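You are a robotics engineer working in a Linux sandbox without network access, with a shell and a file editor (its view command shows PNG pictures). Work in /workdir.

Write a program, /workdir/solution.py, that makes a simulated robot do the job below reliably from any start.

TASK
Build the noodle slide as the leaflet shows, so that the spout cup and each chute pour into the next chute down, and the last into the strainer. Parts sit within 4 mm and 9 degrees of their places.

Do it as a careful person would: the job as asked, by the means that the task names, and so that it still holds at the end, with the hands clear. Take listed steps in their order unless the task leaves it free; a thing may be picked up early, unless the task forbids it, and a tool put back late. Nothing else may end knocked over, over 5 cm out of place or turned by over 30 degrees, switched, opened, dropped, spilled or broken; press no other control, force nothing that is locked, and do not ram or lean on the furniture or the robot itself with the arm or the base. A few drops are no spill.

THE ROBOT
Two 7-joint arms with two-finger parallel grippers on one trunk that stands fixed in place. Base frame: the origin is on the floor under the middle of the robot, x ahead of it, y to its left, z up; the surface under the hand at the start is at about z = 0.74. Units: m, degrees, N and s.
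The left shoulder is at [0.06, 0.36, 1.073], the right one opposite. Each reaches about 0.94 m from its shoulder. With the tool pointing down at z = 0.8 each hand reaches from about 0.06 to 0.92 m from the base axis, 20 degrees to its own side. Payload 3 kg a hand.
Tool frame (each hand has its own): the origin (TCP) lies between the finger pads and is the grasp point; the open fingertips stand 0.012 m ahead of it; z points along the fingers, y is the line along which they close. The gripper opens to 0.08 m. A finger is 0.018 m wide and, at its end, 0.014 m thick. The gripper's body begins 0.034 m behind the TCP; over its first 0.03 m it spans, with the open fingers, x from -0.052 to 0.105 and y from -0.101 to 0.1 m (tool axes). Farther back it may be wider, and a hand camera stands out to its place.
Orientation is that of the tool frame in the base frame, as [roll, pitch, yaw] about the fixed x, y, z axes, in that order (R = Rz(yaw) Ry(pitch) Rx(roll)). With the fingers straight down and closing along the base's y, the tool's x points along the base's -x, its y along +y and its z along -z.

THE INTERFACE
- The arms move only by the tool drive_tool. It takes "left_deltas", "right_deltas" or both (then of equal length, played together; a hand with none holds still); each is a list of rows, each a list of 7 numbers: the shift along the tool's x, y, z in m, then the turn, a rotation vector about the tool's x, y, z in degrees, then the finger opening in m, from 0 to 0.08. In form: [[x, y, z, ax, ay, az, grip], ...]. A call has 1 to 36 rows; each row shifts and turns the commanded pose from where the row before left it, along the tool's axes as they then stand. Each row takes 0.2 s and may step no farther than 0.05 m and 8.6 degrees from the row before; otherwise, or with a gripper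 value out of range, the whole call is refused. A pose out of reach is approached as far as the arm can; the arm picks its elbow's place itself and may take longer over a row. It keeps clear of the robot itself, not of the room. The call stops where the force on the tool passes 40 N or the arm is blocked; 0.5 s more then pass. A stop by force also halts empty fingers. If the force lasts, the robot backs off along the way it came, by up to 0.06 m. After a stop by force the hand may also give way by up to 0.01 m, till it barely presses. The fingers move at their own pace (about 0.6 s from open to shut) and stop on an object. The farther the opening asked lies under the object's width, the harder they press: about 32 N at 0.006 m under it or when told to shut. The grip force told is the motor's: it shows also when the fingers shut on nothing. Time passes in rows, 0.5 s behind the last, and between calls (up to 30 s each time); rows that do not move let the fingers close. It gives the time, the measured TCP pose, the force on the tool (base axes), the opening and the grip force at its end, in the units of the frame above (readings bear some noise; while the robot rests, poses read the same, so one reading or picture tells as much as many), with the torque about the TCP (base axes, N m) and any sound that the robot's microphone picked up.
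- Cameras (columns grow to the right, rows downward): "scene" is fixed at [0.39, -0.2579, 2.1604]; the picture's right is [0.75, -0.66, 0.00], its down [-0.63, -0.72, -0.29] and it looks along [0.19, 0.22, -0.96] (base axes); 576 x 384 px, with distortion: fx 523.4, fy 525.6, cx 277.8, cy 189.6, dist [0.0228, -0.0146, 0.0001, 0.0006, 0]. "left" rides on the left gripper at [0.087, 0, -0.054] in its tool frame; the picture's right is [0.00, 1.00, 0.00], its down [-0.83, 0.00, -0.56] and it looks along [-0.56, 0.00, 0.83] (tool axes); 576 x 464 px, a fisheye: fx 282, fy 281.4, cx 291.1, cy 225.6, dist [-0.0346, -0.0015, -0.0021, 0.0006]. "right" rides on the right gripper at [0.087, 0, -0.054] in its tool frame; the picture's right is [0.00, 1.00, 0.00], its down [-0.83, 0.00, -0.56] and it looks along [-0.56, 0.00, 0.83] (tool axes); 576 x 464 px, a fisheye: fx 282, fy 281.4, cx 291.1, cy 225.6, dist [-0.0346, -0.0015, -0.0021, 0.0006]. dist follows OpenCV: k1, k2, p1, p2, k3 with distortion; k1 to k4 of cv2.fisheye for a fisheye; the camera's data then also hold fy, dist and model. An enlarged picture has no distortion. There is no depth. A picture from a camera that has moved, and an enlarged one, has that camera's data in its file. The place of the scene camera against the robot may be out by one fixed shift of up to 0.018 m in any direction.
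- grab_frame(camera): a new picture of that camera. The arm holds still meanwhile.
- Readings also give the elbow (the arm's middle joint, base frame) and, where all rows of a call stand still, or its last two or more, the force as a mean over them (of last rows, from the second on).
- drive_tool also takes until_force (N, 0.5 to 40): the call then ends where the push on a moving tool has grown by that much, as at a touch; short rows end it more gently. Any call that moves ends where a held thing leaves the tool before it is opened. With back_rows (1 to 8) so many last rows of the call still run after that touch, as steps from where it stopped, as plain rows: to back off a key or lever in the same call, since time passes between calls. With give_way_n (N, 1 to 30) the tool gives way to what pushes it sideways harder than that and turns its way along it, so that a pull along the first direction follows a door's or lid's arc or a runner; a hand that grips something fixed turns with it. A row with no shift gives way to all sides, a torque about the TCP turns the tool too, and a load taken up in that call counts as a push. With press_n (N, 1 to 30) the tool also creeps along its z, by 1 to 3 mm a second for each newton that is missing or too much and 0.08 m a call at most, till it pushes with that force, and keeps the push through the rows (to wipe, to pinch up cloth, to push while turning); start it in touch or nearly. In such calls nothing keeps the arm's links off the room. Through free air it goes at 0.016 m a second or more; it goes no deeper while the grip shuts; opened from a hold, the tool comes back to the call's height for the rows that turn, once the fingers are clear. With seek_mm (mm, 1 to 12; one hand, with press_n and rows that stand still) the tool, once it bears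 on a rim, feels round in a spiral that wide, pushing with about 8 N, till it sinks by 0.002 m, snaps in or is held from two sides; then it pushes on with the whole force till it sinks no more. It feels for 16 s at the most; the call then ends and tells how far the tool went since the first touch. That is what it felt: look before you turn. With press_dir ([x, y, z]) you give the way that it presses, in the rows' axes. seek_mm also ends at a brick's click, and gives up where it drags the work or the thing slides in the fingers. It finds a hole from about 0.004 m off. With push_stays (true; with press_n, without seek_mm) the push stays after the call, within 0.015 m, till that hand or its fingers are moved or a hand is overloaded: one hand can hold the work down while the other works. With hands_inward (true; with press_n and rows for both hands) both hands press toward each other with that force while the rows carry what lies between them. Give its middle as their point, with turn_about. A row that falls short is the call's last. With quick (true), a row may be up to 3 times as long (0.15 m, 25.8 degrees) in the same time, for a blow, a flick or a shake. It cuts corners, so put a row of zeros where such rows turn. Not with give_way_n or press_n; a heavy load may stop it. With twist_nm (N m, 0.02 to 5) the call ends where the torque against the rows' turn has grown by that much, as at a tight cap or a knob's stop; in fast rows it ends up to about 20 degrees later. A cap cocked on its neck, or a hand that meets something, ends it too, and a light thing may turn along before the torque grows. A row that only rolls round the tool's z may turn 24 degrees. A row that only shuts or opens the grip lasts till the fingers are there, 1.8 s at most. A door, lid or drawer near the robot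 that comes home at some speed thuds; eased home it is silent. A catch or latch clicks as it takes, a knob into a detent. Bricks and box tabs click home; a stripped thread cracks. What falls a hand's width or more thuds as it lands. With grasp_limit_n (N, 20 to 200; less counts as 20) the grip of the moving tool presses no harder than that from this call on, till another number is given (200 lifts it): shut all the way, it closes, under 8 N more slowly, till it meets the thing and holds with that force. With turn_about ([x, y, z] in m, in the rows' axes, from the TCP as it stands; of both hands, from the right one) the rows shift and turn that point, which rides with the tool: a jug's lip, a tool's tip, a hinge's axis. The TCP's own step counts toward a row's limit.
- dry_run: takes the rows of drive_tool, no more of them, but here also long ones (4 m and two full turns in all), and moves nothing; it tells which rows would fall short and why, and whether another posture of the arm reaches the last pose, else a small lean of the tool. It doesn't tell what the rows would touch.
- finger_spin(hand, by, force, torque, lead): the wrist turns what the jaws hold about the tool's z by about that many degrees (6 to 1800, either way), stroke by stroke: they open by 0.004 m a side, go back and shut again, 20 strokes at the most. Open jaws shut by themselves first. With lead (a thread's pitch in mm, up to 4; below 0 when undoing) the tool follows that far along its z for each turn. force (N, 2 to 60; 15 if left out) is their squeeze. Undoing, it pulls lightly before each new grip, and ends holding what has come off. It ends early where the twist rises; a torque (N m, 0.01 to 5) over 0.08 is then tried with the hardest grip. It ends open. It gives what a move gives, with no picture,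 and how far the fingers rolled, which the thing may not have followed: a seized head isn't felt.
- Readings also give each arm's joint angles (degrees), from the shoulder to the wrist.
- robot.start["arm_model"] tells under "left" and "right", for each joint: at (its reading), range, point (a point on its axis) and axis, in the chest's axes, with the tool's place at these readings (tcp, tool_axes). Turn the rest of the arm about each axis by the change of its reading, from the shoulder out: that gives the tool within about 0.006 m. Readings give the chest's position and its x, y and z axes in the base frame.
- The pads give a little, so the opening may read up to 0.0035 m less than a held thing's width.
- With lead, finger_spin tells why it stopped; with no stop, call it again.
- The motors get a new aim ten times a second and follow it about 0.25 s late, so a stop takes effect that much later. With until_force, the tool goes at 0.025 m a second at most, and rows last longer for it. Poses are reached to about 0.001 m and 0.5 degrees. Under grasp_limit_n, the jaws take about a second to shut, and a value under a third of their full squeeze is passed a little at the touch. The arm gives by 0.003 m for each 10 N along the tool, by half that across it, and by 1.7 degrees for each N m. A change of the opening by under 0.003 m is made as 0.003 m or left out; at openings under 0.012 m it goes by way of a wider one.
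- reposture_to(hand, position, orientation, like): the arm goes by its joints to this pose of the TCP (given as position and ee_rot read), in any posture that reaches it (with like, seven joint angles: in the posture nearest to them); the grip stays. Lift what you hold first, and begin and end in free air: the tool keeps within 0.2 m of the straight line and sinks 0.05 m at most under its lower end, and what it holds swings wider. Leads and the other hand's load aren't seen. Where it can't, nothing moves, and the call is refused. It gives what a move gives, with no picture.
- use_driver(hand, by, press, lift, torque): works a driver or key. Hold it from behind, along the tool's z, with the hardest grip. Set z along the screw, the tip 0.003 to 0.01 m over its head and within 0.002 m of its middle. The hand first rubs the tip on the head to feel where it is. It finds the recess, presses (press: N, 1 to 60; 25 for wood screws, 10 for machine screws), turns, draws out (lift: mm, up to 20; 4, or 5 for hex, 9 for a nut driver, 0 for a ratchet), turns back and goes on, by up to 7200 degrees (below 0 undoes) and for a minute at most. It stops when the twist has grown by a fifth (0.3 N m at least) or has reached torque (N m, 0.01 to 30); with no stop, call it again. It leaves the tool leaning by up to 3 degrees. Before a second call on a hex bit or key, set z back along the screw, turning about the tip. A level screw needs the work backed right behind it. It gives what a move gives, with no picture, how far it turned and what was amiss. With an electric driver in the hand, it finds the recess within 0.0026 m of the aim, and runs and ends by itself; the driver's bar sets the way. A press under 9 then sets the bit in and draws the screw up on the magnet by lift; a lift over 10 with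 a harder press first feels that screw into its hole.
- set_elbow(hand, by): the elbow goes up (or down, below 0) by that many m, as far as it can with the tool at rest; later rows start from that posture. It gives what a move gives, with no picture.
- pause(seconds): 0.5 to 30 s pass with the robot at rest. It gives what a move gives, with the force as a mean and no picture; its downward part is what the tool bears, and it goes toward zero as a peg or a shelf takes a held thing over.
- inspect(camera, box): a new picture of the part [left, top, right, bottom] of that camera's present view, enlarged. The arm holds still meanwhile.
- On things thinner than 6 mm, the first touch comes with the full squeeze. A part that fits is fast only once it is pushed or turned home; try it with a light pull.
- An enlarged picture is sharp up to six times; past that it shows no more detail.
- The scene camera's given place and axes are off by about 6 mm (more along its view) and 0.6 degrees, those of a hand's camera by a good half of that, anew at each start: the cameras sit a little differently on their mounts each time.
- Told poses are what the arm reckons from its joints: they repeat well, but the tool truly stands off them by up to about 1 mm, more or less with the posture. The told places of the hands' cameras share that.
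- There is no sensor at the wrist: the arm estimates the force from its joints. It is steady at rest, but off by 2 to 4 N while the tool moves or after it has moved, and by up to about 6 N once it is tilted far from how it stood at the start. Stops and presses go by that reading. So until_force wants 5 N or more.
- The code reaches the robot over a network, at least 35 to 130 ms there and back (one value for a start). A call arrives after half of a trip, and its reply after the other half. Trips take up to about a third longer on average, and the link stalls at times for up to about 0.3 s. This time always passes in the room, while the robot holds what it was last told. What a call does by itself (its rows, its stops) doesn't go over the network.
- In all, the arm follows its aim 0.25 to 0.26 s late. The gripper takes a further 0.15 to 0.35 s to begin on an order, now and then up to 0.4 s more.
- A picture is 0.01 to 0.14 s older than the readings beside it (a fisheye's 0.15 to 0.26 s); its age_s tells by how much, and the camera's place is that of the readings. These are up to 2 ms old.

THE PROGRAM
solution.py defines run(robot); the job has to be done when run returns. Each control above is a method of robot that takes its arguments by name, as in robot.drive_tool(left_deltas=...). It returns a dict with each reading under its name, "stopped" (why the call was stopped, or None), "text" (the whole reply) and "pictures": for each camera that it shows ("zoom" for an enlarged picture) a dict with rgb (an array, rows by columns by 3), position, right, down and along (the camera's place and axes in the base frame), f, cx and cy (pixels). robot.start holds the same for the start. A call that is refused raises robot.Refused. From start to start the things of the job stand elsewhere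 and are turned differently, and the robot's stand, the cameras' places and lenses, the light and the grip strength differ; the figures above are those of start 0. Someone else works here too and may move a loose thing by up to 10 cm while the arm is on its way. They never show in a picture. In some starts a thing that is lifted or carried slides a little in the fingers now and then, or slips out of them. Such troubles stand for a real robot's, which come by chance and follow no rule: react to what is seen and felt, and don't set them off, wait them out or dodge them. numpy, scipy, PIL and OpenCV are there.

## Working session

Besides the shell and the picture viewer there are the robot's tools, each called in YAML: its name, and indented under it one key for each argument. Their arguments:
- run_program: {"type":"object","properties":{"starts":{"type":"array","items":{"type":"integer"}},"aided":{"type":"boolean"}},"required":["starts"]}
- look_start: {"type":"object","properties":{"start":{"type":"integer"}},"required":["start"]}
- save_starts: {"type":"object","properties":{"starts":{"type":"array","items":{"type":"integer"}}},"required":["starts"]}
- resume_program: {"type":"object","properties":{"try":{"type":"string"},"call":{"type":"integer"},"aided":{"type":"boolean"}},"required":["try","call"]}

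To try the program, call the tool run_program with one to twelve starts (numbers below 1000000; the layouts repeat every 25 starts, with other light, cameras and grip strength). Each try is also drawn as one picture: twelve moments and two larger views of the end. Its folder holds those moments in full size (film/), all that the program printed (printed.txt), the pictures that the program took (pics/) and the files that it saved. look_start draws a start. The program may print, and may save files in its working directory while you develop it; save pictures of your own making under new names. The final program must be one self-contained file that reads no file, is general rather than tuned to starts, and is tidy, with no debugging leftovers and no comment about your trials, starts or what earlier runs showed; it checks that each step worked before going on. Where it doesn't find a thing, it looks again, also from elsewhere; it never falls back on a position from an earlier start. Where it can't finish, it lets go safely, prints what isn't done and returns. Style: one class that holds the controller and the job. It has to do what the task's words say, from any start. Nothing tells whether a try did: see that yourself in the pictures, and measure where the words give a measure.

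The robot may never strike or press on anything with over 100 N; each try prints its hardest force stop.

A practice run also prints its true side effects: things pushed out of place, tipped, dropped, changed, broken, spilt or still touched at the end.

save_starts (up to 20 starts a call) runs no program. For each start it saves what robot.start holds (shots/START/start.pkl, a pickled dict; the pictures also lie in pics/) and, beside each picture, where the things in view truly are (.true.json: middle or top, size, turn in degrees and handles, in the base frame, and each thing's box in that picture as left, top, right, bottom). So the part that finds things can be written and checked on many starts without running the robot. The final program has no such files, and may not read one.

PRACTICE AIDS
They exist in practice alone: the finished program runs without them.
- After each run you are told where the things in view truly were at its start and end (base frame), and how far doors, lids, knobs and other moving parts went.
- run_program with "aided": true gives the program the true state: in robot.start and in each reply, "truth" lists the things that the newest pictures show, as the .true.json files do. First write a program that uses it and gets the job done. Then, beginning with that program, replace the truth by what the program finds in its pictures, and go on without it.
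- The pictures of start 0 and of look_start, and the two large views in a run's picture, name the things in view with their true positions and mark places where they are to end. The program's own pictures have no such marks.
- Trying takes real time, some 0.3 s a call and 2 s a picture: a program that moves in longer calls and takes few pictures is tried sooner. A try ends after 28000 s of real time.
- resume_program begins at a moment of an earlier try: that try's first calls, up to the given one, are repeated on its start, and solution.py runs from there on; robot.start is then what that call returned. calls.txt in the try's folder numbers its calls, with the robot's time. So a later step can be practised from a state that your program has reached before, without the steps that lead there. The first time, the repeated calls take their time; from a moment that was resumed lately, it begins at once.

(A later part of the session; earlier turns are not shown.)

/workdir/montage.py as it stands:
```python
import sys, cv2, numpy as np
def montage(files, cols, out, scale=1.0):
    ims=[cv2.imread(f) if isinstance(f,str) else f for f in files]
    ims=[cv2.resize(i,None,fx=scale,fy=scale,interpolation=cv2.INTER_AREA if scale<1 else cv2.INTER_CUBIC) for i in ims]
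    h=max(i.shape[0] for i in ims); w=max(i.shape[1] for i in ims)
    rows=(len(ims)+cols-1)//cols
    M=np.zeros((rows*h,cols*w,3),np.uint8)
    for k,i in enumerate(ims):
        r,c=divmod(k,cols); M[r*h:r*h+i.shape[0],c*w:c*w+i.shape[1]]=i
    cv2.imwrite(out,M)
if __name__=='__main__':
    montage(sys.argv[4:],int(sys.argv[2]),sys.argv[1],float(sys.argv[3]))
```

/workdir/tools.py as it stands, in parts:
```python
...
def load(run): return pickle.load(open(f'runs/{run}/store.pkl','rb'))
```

```bash
cd /workdir; ls -la; ls runs src; cat src/10_geometry.py
```

```text
total 96
drwxr-xr-x  8 agent agent 4096 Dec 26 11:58 .
drwxr-xr-x 22 root  root  4096 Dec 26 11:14 ..
-rw-r--r--  1 agent agent 2519 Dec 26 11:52 X1.pkl
-rw-r--r--  1 agent agent 5110 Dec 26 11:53 X2.pkl
-rw-r--r--  1 agent agent  105 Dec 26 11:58 colours.py
-rw-r--r--  1 agent agent 6338 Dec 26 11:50 dims.py
-rw-r--r--  1 agent agent 2438 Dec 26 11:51 fit1.py
-rw-r--r--  1 agent agent 1705 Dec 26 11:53 fit2.py
-rw-r--r--  1 agent agent 4116 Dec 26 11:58 lib0.py
-rw-r--r--  1 agent agent  626 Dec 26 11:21 montage.py
drwxr-xr-x  2 agent agent 4096 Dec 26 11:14 pics
drwxr-xr-x 20 agent agent 4096 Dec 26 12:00 runs
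drwxr-xr-x 27 agent agent 4096 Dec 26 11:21 shots
-rw-r--r--  1 agent agent  352 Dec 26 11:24 showstore.py
-rw-r--r--  1 agent agent 4786 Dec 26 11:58 solution.py
drwxr-xr-x  2 agent agent 4096 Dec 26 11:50 src
drwxr-xr-x  3 agent agent 4096 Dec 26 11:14 start0
-rw-r--r--  1 agent agent 1364 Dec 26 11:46 tools.py
-rw-r--r--  1 agent agent 1034 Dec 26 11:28 truths.py
drwxr-xr-x  2 agent agent 4096 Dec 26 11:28 v
runs:
003_start0
004_start0
005_start0
006_start6
007_start0
008_start0
009_start0
010_start0
011_start0
012_start0
013_start0
013_start10
013_start13
013_start15
013_start17
013_start20
013_start3
013_start6

src:
10_geometry.py
# ---------------------------------------------------------------- poses

def pose(place=(0, 0, 0), turn=(0, 0, 0)):
    """A 4 x 4 pose from a place and a rotation vector in degrees."""
    out = np.eye(4)
    out[:3, :3] = Rotation.from_rotvec(np.array(turn, float), degrees=True).as_matrix()
    out[:3, 3] = place
    return out


def upright(place, yaw=0.0):
    return pose(place, (0, 0, yaw))


def shifted(at, by):
    return pose(by) @ at


def inverse(at):
    out = np.eye(4)
    out[:3, :3] = at[:3, :3].T
    out[:3, 3] = -at[:3, 3] @ at[:3, :3]
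    return out


def apply(at, points):
    return np.asarray(points, float) @ at[:3, :3].T + at[:3, 3]


def yaw_of(at):
    return np.degrees(np.arctan2(at[1, 0], at[0, 0]))


def lean_of(at):
    return np.degrees(np.arccos(np.clip(at[2, 2], -1, 1)))


def wrap(angle, period=360.0):
    return (angle + period / 2) % period - period / 2


def unit(vectors):
    vectors = np.asarray(vectors, float)
    return vectors / (np.linalg.norm(vectors, axis=-1, keepdims=True) + 1e-12)


def difference(first, second):
    """Distance in m and angle in degrees between two poses."""
    turn = Rotation.from_matrix(first[:3, :3].T @ second[:3, :3]).magnitude()
    return np.linalg.norm(first[:3, 3] - second[:3, 3]), np.degrees(turn)


# ---------------------------------------------------------------- solids

def solid(outline, colour=None, place=(0, 0, 0), turn=(0, 0, 0), form="round", core=(0, 0), drawn=True):
    """A body swept round its z axis from an outline of (radius, height) pairs, all in mm.

    The form is "round", "half" (only y <= 0 is there) or "square". A core
    stretches the body by that much to both sides along x and y.
    """
    outline = np.array(outline, float) * MM
    closed = outline.copy()
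    closed[closed[:, 0] == 0, 0] = -1.0
    core = np.array(core, float) * MM
    reach = core + outline[:, 0].max()
    low = np.array([-reach[0], -reach[1], outline[:, 1].min()])
    high = np.array([reach[0], 0.0 if form == "half" else reach[1], outline[:, 1].max()])
    return Record(outline=outline, closed=closed, colour=colour, form=form, core=core, drawn=drawn,
                  pose=pose(np.array(place, float) * MM, turn), low=low, high=high)


def block(low, high, turn=(0, 0, 0)):
    """A box between two corners in mm, turned about its middle."""
    low, high = np.array(low, float), np.array(high, float)
    half = (high - low) / 2
    side = half[:2].min()
    outline = [(0, -half[2]), (side, -half[2]), (side, half[2]), (0, half[2])]
    return solid(outline, None, (low + high) / 2, turn, "square", half[:2] - side, drawn=False)


def solid_distance(body, points):
    """Signed distance to a solid from points in its own frame."""
    flat = np.abs(points[:, :2]) - body.core
    if body.form == "square":
        radius = np.maximum(flat.max(1), 0)
    else:
        radius = np.hypot(*np.maximum(flat, 0).T)
    nearest = np.full(len(points), np.inf)
    inside = np.zeros(len(points), bool)
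    for (r0, z0), (r1, z1) in zip(body.closed, np.roll(body.closed, -1, 0)):
        dr, dz, wr, wz = r1 - r0, z1 - z0, radius - r0, points[:, 2] - z0
        along = np.clip((wr * dr + wz * dz) / (dr * dr + dz * dz), 0, 1)
        nearest = np.minimum(nearest, (wr - along * dr) ** 2 + (wz - along * dz) ** 2)
        if dz:
            inside ^= ((wz < 0) != (wz < dz)) & (wr < wz * dr / dz)
    distance = np.sqrt(nearest) * np.where(inside, -1, 1)
    return np.maximum(distance, points[:, 1]) if body.form == "half" else distance


def placed(solids, at):
    return [(body, at @ body.pose) for body in solids]


def clearance(points, bodies, far=0.05):
    """Distance from each point to the nearest of the placed solids, up to far."""
    out = np.full(len(points), far)
    for body, at in bodies:
        local = (points - at[:3, 3]) @ at[:3, :3]
        near = ((local > body.low - far) & (local < body.high + far)).all(1)
        if near.any():
            out[near] = np.minimum(out[near], solid_distance(body, local[near]))
    return out


def hidden(points, eye, bodies):
    """Which points the placed solids hide from the eye."""
    out = np.zeros(len(points), bool)
    length = np.linalg.norm(eye - points, axis=1)
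    for body, at in bodies:
        start = (points - at[:3, 3]) @ at[:3, :3]
        ray = unit(eye - points) @ at[:3, :3] + 1e-9
        to_low, to_high = (body.low - start) / ray, (body.high - start) / ray
        enter = np.maximum(np.minimum(to_low, to_high).max(1), 1.0 * MM)
        leave = np.minimum(np.maximum(to_low, to_high).min(1), length)
        cut = np.flatnonzero((leave > enter) & ~out)
        if len(cut):
            chord = (leave - enter)[cut]
            steps = np.linspace(0, 1, int(np.clip(chord.max() / (1.2 * MM), 3, 50)))
            along = enter[cut, None] + chord[:, None] * steps
            samples = start[cut, None] + along[..., None] * ray[cut, None]
            depth = solid_distance(body, samples.reshape(-1, 3)).reshape(along.shape)
            out[cut] = depth.min(1) < -0.3 * MM
    return out


def solid_edges(body, eye, spacing):
    """Points and tangents on a solid's creases and on its outline as seen from the eye."""
    points, tangents = [], []

    def line(start, end):
        count = int(np.linalg.norm(np.subtract(end, start)) / spacing + 0.3)
        share = (np.arange(count)[:, None] + 0.5) / max(count, 1)
        points.append(np.add(start, share * np.subtract(end, start)))
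        tangents.append(np.tile(unit(np.subtract(end, start)), (count, 1)))

    def on(corner, angle, stretch=1.0):
        return corner[0] * stretch * np.cos(angle), corner[0] * stretch * np.sin(angle), corner[1]

    corners = np.radians([45, 135, 225, 315, 45])
    for first, second in zip(body.outline, np.roll(body.outline, -1, 0)):
        if body.form == "square":
            for angle, following in zip(corners, corners[1:]):
                line(on(first, angle, 2 ** 0.5), on(first, following, 2 ** 0.5))
                if first[0] and second[0]:
                    line(on(first, angle, 2 ** 0.5), on(second, angle, 2 ** 0.5))
            continue
        span = np.pi if body.form == "half" else 2 * np.pi
        count = int(span * first[0] / spacing)
        angle = -(np.arange(count) + 0.5) * span / max(count, 1)
        points.append(np.stack([first[0] * np.cos(angle), first[0] * np.sin(angle), first[1] + 0 * angle], 1))
        tangents.append(np.stack([-np.sin(angle), np.cos(angle), 0 * angle], 1))
        angles = [0.0, np.pi] if body.form == "half" and (first[0] or second[0]) else []
        if first[0] and second[0] and second[1] > first[1]:
            radius = first[0] + (second[0] - first[0]) * (eye[2] - first[1]) / (second[1] - first[1])
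            ratio = radius / (np.hypot(eye[0], eye[1]) + 1e-9)
            if abs(ratio) < 1:
                grazing = np.arctan2(eye[1], eye[0]) + np.array([-1, 1]) * np.arccos(ratio)
                angles += [a for a in grazing if body.form == "round" or np.sin(a) < 0]
        for angle in angles:
            line(on(first, angle), on(second, angle))
    return np.concatenate(points), np.concatenate(tangents)


def edges(solids, at, eye, spacing):
    """Edge points and tangents of a thing that stands at the given pose, in the base frame."""
    points, tangents = [], []
    for body, frame in placed(solids, at):
        if body.drawn:
            on, along = solid_edges(body, apply(inverse(frame), eye), spacing)
            points.append(apply(frame, on))
            tangents.append(along @ frame[:3, :3].T)
    return np.concatenate(points), np.concatenate(tangents)
```

```bash
cd /workdir; cat lib0.py; cat tools.py; cat showstore.py; cat dims.py
```

```text
import numpy as np, cv2, pickle, json, time
from scipy.spatial.transform import Rotation as Rot

def down(yaw=0.0, pitch=0.0):
    """fingers down; yaw 0: tool x along base -x. pitch>0 leans the fingers toward the tool's -x (forward)"""
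    return Rot.from_euler('z', yaw, degrees=True).as_matrix() @ Rot.from_euler('y', -pitch, degrees=True).as_matrix() @ np.diag([-1.,1,-1])

class B:
    def __init__(s, robot):
        s.r=robot; s.last=robot.start; s.grip={'left':0.08,'right':0.08}; s.n=0; s.store=[]
        for h in s.grip: s.grip[h]=min(0.08,max(0,robot.start[h+'_gripper_width']))
    def pose(s,h):
        return np.array(s.last[h+'_position'],float), Rot.from_euler('xyz',s.last[h+'_ee_rot'],degrees=True).as_matrix()
    def call(s,name,**k):
        out=getattr(s.r,name)(**k)
        if 'left_position' in out: s.last=out
        return out
    def rows(s,p0,R0,p1,R1,g,step=0.045,turn=8.0):
        rv=Rot.from_matrix(R0.T@R1).as_rotvec()
        n=int(max(1,np.ceil(np.linalg.norm(p1-p0)/step),np.ceil(np.degrees(np.linalg.norm(rv))/turn)))
        rows=[];R=R0
        for i in range(n):
            d=R.T@(p1-p0)/n
            rows.append([*map(float,d),*map(float,np.degrees(rv)/n),float(g)])
            R=R@Rot.from_rotvec(rv/n).as_matrix()
        return rows
    def move(s,h,p,R=None,g=None,step=0.045,turn=8.0,**k):
        p0,R0=s.pose(h)
        if R is None: R=R0
        if g is not None: s.grip[h]=g
        rows=s.rows(p0,R0,np.array(p,float),R,s.grip[h],step,turn)
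        for i in range(0,len(rows),36):
            out=s.call('drive_tool',**{h+'_deltas':rows[i:i+36]},**k)
            if out['stopped']: print('stopped',out['stopped']); break
        q,Q=s.pose(h)
        if getattr(s,'loud',True): print(h,'->',np.round(p,4),'err mm',np.round((q-p)*1000,1),'ang',round(np.degrees(np.linalg.norm(Rot.from_matrix(Q.T@R).as_rotvec())),2),'F',out[h+'_ft_force'],'w',out[h+'_gripper_width'],'j',out[h+'_joint angles'])
        return out
    def shot(s,cam,box=None,tag=''):
        out=s.call('grab_frame',camera=cam) if box is None else s.call('inspect',camera=cam,box=[int(b) for b in box])
        p=out['pictures'][cam if box is None else 'zoom']
        s.store.append(dict(tag=tag,cam=cam,pic=p,truth=out.get('truth'),read={k:v for k,v in s.last.items() if k not in('pictures','text','truth','arm_model')}))
        return p
    def save(s):
        pickle.dump(s.store,open('store.pkl','wb'))

def project(pic, P):
    P=np.atleast_2d(np.array(P,float))-pic['position']
    x,y,z=P@pic['right'],P@pic['down'],P@pic['along']
    fy=pic.get('fy',pic['f'])
    if pic.get('model')=='fisheye':
        r=np.hypot(x,y)+1e-12; t=np.arctan2(r,z); k=pic['dist']
        d=t*(1+k[0]*t**2+k[1]*t**4+k[2]*t**6+k[3]*t**8)
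        u,v=x/r*d,y/r*d
    else:
        u,v=x/z,y/z
        if pic.get('model')=='radial':
            k1,k2,p1,p2,k3=pic['dist']; r2=u*u+v*v; s=1+k1*r2+k2*r2**2+k3*r2**3
            u,v=u*s+2*p1*u*v+p2*(r2+2*u*u), v*s+p1*(r2+2*v*v)+2*p2*u*v
    return np.stack([pic['f']*u+pic['cx'],fy*v+pic['cy']],1)

def still(b,h,n=2,g=None):
    if g is not None: b.grip[h]=g
    out=b.call('drive_tool',**{h+'_deltas':[[0,0,0,0,0,0,b.grip[h]]]*n})
    return out
def truths(out):
    T={}
    for t in out['truth']: T.setdefault(t['name'],[]).append(t)
    return T
def zoom(b,h,P,w=100,tag=''):
    p=b.store[b.full]['pic']
    u,v=project(p,P)[0]
    w=min(w,440); u=np.clip(u,w/2,576-w/2); v=np.clip(v,w/2,464-w/2)
    return b.shot(h,[u-w/2,v-w/2,u+w/2,v+w/2],tag)
def full(b,h,tag=''):
    b.call('pause',seconds=0.6)
    p=b.shot(h,tag=tag); b.full=len(b.store)-1
    return p

CAMP=np.array([0.0865,0,-0.054]); CAMA=np.array([-0.5618,0,0.8273])
def view(b,h,P,dist,yaw,pitch,off=0):
    """camera axis (turned by off degrees toward picture-up) passes through P"""
    R=down(yaw,pitch)
    a=Rot.from_euler('y',off,degrees=True).as_matrix()@CAMA
    p=np.array(P)-R@(CAMP+dist*a)
    return b.move(h,p,R)
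def zoom3(b,h,P,rad,tag=''):
    p=b.store[b.full]['pic']
    d=np.linalg.norm(np.array(P)-p['position'])
    w=max(96,2*282*rad/d)
    return zoom(b,h,P,w,tag)
import pickle,numpy as np,cv2
from lib0 import project
from montage import montage
def rect(pic,o,a,b,ra,rb,res,grid=0.005):
    """image whose x runs along a (ra range) and whose up runs along b"""
    xs=np.arange(ra[0],ra[1],res); ys=np.arange(rb[1],rb[0],-res)
    P=np.array(o)+xs[None,:,None]*np.array(a)+ys[:,None,None]*np.array(b)
    uv=project(pic,P.reshape(-1,3)).reshape(len(ys),len(xs),2).astype(np.float32)
    im=cv2.remap(np.ascontiguousarray(pic['rgb'][...,::-1]),uv[...,0],uv[...,1],cv2.INTER_CUBIC)
    if grid:
        ov=im.copy()
        for k in range(int(np.ceil(ra[0]/grid)),int(ra[1]/grid)+1):
            x=int(round((k*grid-ra[0])/res)); cv2.line(ov,(x,0),(x,len(ys)),(255,255,0) if k%2==0 else (0,0,0),1)
            if k%2==0: cv2.putText(im,'%d'%round(k*grid*1000),(x+1,12),0,0.4,(0,255,255),1);cv2.putText(ov,'%d'%round(k*grid*1000),(x+1,12),0,0.4,(0,255,255),1)
        for k in range(int(np.ceil(rb[0]/grid)),int(rb[1]/grid)+1):
            y=int(round((rb[1]-k*grid)/res)); cv2.line(ov,(0,y),(len(xs),y),(255,255,0) if k%2==0 else (0,0,0),1)
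            if k%2==0: cv2.putText(im,'%d'%round(k*grid*1000),(1,y-2),0,0.4,(0,255,255),1);cv2.putText(ov,'%d'%round(k*grid*1000),(1,y-2),0,0.4,(0,255,255),1)
        im=cv2.addWeighted(im,0.7,ov,0.3,0)
    return im
def load(run): return pickle.load(open(f'runs/{run}/store.pkl','rb'))
import sys,pickle,cv2,numpy as np
from montage import montage
st=pickle.load(open(sys.argv[1]+'/store.pkl','rb'))
cols=int(sys.argv[2]); sc=float(sys.argv[3]); idx=eval(sys.argv[4]); rot=len(sys.argv)>5
ims=[np.ascontiguousarray(st[i]['pic']['rgb'][...,::-1]) for i in idx]
if rot: ims=[i[::-1,::-1].copy() for i in ims]
montage(ims,cols,'v/a.png',sc)
import numpy as np, cv2, pickle, json
from types import SimpleNamespace as Record
from scipy.spatial.transform import Rotation
MM=0.001
exec(open('/workdir/src/10_geometry.py').read())
from lib0 import project as proj0
D=dict(
 p0x=-107,p0y=65,p1x=3,p1y=66,p2x=89,p2y=9,p3x=38,p3y=-74,p4x=-110,p4y=2,sx=-59,sy=-66,d0x=-42,d0y=10,d1x=23,d1y=-5,
 fl=3,br0=16,br1=15,bh=9,pw=6,pt=4.5,ph=16,pc=4,sro=28.5,sri=25.5,sh=11,dro=20.5,dri=17.5,dh=27,dw=21,
 cR=23,cr=20,cg=22,cL0=-75,cL1=75,cw=3,cs=7,cz=43.8,stR=15,
 pR=13,h0=34,h1=83,h2=132,h3=169,
 uf=17,ufh=17,uR=27,ur=24,uh=62,spz=42,spR=8,spr=5.5,spL=52,sps=7,
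 lR=28,lz0=6,lz1=10,lp=23,lk0=6.8,lk1=7.8,lkh=24,
 mR=22,mz=47,mc=22.5,mh=52,mb=7,mbh=55,
 tr0=22.5,tz=8,tR=31,tri=28.4,th=41,
 er0=15,ez=5,eR=21.5,eri=19,eh=27)
def shapes(D):
    d=Record(**D)
    def peg(x,y,z,c): return solid([(0,0),(d.pw,0),(d.pw,d.ph-d.pc),(d.pt,d.ph),(0,d.ph)],c,(x,y,z),form='square')
    S={}
    b=[]
    for i in range(5):
        x,y=D[f'p{i}x'],D[f'p{i}y']
        b+=[solid([(0,d.fl),(d.br0,d.fl),(d.br1,d.bh),(0,d.bh)],'white',(x,y,0)),peg(x,y,d.bh,'white')]
    b.append(solid([(d.sri,d.fl),(d.sro,d.fl),(d.sro,d.sh),(d.sri,d.sh)],'white',(d.sx,d.sy,0)))
    for i in range(2):
        x,y=D[f'd{i}x'],D[f'd{i}y']
        b.append(solid([(d.dri,d.dw),(d.dro,d.dw),(d.dro,d.dh),(d.dri,d.dh)],'white',(x,y,0)))
        b.append(solid([(0,d.fl),(d.dro,d.fl),(d.dro,d.dw),(0,d.dw)],'navy',(x,y,0),drawn=False))
    b.append(solid([(12,0),(15,0),(15,32),(12,32)],'navy',core=(135,95),drawn=False))
    S['basin']=b
    for i in range(4):
        h=D[f'h{i}']; S[f'pillar{i}']=[solid([(0,0),(d.pR,0),(d.pR,h),(0,h)],'green'),peg(0,0,h,'cream')]
    def lie(s): return np.degrees((Rotation.from_euler('y',s,degrees=True)*Rotation.from_matrix([[0,0,1],[1,0,0],[0,1,0]])).as_rotvec())
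    S['chute']=[solid([(0,d.cL0),(d.cR,d.cL0),(d.cR,d.cL1),(d.cr,d.cL1),(d.cr,d.cL0+d.cw),(0,d.cL0+d.cw)],'green',(0,0,d.cz),lie(d.cs),'half'),
       solid([(0,0),(d.stR,0),(d.stR,21),(0,21)],'green')]
    S['cup']=[solid([(0,0),(d.uf,0),(d.uf,d.ufh),(d.uR,d.ufh),(d.uR,d.uh),(d.ur,d.uh),(d.ur,24),(0,24)],'green'),
       solid([(d.spr,27),(d.spR,27),(d.spR,d.spL),(d.spr,d.spL)],'green',(0,0,d.spz),lie(d.sps),'half')]
    S['lid']=[solid([(0,0),(d.lp,0),(d.lp,d.lz0),(d.lR,d.lz0),(d.lR,d.lz1),(0,d.lz1)],'cream'),solid([(0,d.lz1),(d.lk0,d.lz1),(d.lk1,d.lkh),(0,d.lkh)],'green')]
    S['pump']=[solid([(0,0),(d.mR,0),(d.mR,d.mz),(0,d.mz)],'white'),solid([(0,d.mz),(d.mc,d.mz),(d.mc,d.mh),(0,d.mh)],'grey'),solid([(0,d.mh),(d.mb,d.mh),(d.mb,d.mbh),(0,d.mbh)],'red')]
    S['strainer']=[solid([(0,0),(d.tr0,0),(d.tr0,d.tz),(d.tR,d.th),(d.tri,d.th),(d.tr0-2.6,d.tz),(0,d.tz)],'yellow')]
    S['dish']=[solid([(0,0),(d.er0,0),(d.er0,d.ez),(d.eR,d.eh),(d.eri,d.eh),(d.er0-2.5,d.ez),(0,d.ez)],'red')]
    return S
def camT(p):
    T=np.eye(4); T[:3,:3]=Rotation.from_matrix(np.stack([p['right'],p['down'],p['along']],1)).as_matrix(); T[:3,3]=p['position']; return T
def proj(p,T,P):
    return proj0(dict(p,position=T[:3,3],right=T[:3,0],down=T[:3,1],along=T[:3,2]),P)
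def grads(p):
    if 'g' not in p:
        L=cv2.GaussianBlur(np.log(p['rgb'].astype(np.float32)+25),(0,0),1.0)
        p['g']=(cv2.Sobel(L,-1,1,0,scale=1/8),cv2.Sobel(L,-1,0,1,scale=1/8))
    return p['g']
def search(p,uv,n,S):
    gx,gy=grads(p); s=np.arange(-S,S+1,dtype=np.float32)
    X=(uv[:,0,None]+s*n[:,0,None]).astype(np.float32);Y=(uv[:,1,None]+s*n[:,1,None]).astype(np.float32)
    a=cv2.remap(gx,X,Y,cv2.INTER_LINEAR);b=cv2.remap(gy,X,Y,cv2.INTER_LINEAR)
    gn=np.linalg.norm(a*n[:,0,None,None]+b*n[:,1,None,None],axis=2);gt=np.linalg.norm(-a*n[:,1,None,None]+b*n[:,0,None,None],axis=2)
    pk=(gn[:,1:-1]>gn[:,:-2])&(gn[:,1:-1]>=gn[:,2:])&(gn[:,1:-1]>0.02)&(gt[:,1:-1]<0.4*gn[:,1:-1])
    sc=np.where(pk,np.sqrt(gn[:,1:-1])*np.exp(-0.5*(s[1:-1]/(S/2.5))**2),0); k=sc.argmax(1)+1; i=np.arange(len(uv))
    l,c,r=gn[i,k-1],gn[i,k],gn[i,k+1]
    return s[k]+0.5*(l-r)/(l-2*c+r-1e-9), sc.max(1)>0, c
def bundle(obs,X,free,rounds,show=None):
    """obs: list of (pic, camname, objname, shapename). X: dict of params"""
    def model(X,S,o,i):
        p,c,ob,sh=o
        T=camT(p)@pose([X[c+k]*MM for k in 'xyz'],[X[c+k] for k in 'abc'])
        T=shifted(T,[X.get(f'v{p["vid"]}{k}',0)*MM for k in 'xyz'])
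        A=upright([X[ob+'_x']*MM,X[ob+'_y']*MM,X[ob+'_z']*MM],X[ob+'_w'])
        P,t=edges(S[sh],A,T[:3,3],0.001537)
        return T,A,P,t
    names=list(free); X0=dict(X)
    for rng in rounds:
        S=shapes({k:X[k] for k in D}); Sd={k:shapes({q:X[q]+(1e-4 if q==k else 0) for q in D}) for k in names if k in D}
        H=np.diag([1/free[k]**2 for k in names]); g=np.array([(X0[k]-X[k])/free[k]**2 for k in names]); rs=[]; ims=[]
        for i,o in enumerate(obs):
            p=o[0]; T,A,P,t=model(X,S,o,i)
            uv=proj(p,T,P); h,w=p['rgb'].shape[:2]
            ok=(uv[:,0]>3)&(uv[:,0]<w-3)&(uv[:,1]>3)&(uv[:,1]<h-3)
            ok[ok]=~hidden(P[ok],T[:3,3],placed(S[o[3]],A))
            tt=unit(proj(p,T,P+1e-4*t)-uv); n=np.stack([-tt[:,1],tt[:,0]],1)
            px=p['f']/np.linalg.norm(P.mean(0)-T[:3,3])*MM
            off,f,c=search(p,uv[ok],n[ok],int(max(3,rng*px)))
            idx=np.flatnonzero(ok)[f]; r=off[f]/px; wt=1/(1+(r/(rng/4))**2)**2*np.minimum(c[f]/0.06,1)/0.3**2/10
            J=np.zeros((len(idx),len(names)))
            for j,k in enumerate(names):
                if k in D or k.startswith(o[2]+'_') or (k[:-1]==o[1]) or k[:-1]==f'v{p["vid"]}':
                    X2=dict(X); X2[k]+=1e-4
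                    T2,_,P2,_=model(X2,Sd.get(k,S),o,i)
                    if len(P2)==len(P): J[:,j]=((proj(p,T2,P2[idx])-uv[idx])*n[idx]).sum(1)/1e-4/px
            H+=J.T@(J*wt[:,None]); g+=J.T@(wt*r); rs.append(r)
            if show is not None and i in show:
                im=np.ascontiguousarray(p['rgb'][...,::-1])
                for q in uv[ok]: cv2.circle(im,(int(round(q[0])),int(round(q[1]))),0,(255,0,255),2)
                ims.append(im[::-1,::-1].copy())
        dx=np.linalg.solve(H,g)
        for k,v in zip(names,dx): X[k]+=v
        print('range',rng,'med',np.median(np.abs(np.concatenate(rs))).round(3),'maxstep',np.abs(dx).max().round(2))
    sd=np.sqrt(np.diag(np.linalg.inv(H)))
    print(' '.join(f'{k}={X[k]:.2f}({s:.2f})' for k,s in zip(names,sd) if k[0]!='v'))
    return ims
```

```bash
cd /workdir; cat solution.py | sed -n 75,140p; cat montage.py; cat truths.py; python3 -c "
import pickle,numpy as np,cv2
from montage import montage
ims=[]
for s in (0,3,6,10,13,15,17,20):
    st=pickle.load(open(f'runs/013_start{s}/store.pkl','rb'))
    ims.append(np.ascontiguousarray(st[7]['pic']['rgb'][::-1,::-1,::-1]))
montage(ims,4,'v/a.png',0.8)
"
```

```text
    b.call('pause',seconds=0.6)
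    p=b.shot(h,tag=tag); b.full=len(b.store)-1
    return p

CAMP=np.array([0.0865,0,-0.054]); CAMA=np.array([-0.5618,0,0.8273])
def view(b,h,P,dist,yaw,pitch,off=0):
    """camera axis (turned by off degrees toward picture-up) passes through P"""
    R=down(yaw,pitch)
    a=Rot.from_euler('y',off,degrees=True).as_matrix()@CAMA
    p=np.array(P)-R@(CAMP+dist*a)
    return b.move(h,p,R)
def zoom3(b,h,P,rad,tag=''):
    p=b.store[b.full]['pic']
    d=np.linalg.norm(np.array(P)-p['position'])
    w=max(96,2*282*rad/d)
    return zoom(b,h,P,w,tag)

def run(robot):
    b=B(robot); b.loud=False
    T=truths(robot.start)
    B0=np.array(T['noodle basin'][0]['centre']); by=B0[1]
    b.move('left',[0.5,0.45,1.1],down(0))
    for p,yaw in (([0.58,-0.15,1.02],0),([0.62,by+0.02,0.98],-50),([0.64,by-0.33,0.98],55)):
        b.move('right',p,down(yaw)); full(b,'right'); zoom3(b,'right',B0,0.14)
    b.move('right',[0.7,by,1.08],down(0,20)); full(b,'right'); zoom(b,'right',[1.08,by+0.03,0.87],220)
    b.move('right',[0.5,-0.45,1.1],down(0))
    for p,yaw in (([0.56,by+0.28,1.04],0),([0.62,by,0.96],65),([0.62,by+0.38,1.04],-50)):
        b.move('left',p,down(yaw)); full(b,'left'); zoom3(b,'left',B0,0.14)
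    b.save()
import sys, cv2, numpy as np
def montage(files, cols, out, scale=1.0):
    ims=[cv2.imread(f) if isinstance(f,str) else f for f in files]
    ims=[cv2.resize(i,None,fx=scale,fy=scale,interpolation=cv2.INTER_AREA if scale<1 else cv2.INTER_CUBIC) for i in ims]
    h=max(i.shape[0] for i in ims); w=max(i.shape[1] for i in ims)
    rows=(len(ims)+cols-1)//cols
    M=np.zeros((rows*h,cols*w,3),np.uint8)
    for k,i in enumerate(ims):
        r,c=divmod(k,cols); M[r*h:r*h+i.shape[0],c*w:c*w+i.shape[1]]=i
    cv2.imwrite(out,M)
if __name__=='__main__':
    montage(sys.argv[4:],int(sys.argv[2]),sys.argv[1],float(sys.argv[3]))
import json,pickle
def truth(s):
    out=[]
    for c in ('scene','right','left'):
        for x in json.load(open(f'shots/{s}/pics/000_{c}.true.json'))['things']:
            if not any(y['name']==x['name'] and y['centre']==x['centre'] for y in out): out.append(x)
    return out
if __name__=='__main__':
  for s in range(25):
    t=truth(s)
    f=lambda n:' '.join('(%.2f,%.2f,%d)'%(x['centre'][0],x['centre'][1],x['yaw']) for x in t if x['name']==n)
    print(s,'B',f('noodle basin'),'cup',f('spout cup'),'lid',f('spout cup lid'),'pump',f('water pump'),'str',f('noodle strainer'),'dish',f('relish dish'))
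    print('    P',f('shortest pillar'),f('short pillar'),f('tall pillar'),f('tallest pillar'),'C',f('bamboo chute'),'leaf',f('noodle slide leaflet'))
  names={}
  for s in range(25):
    for x in truth(s): names.setdefault(x['name'],set()).add((tuple(x['size']),x['tilt']) if 'size' in x else None)
  for k,v in names.items(): print(k,list(v)[:4])
  print([x for x in truth(6) if 'leaf' in x['name'] or 'towel' in x['name']])
```

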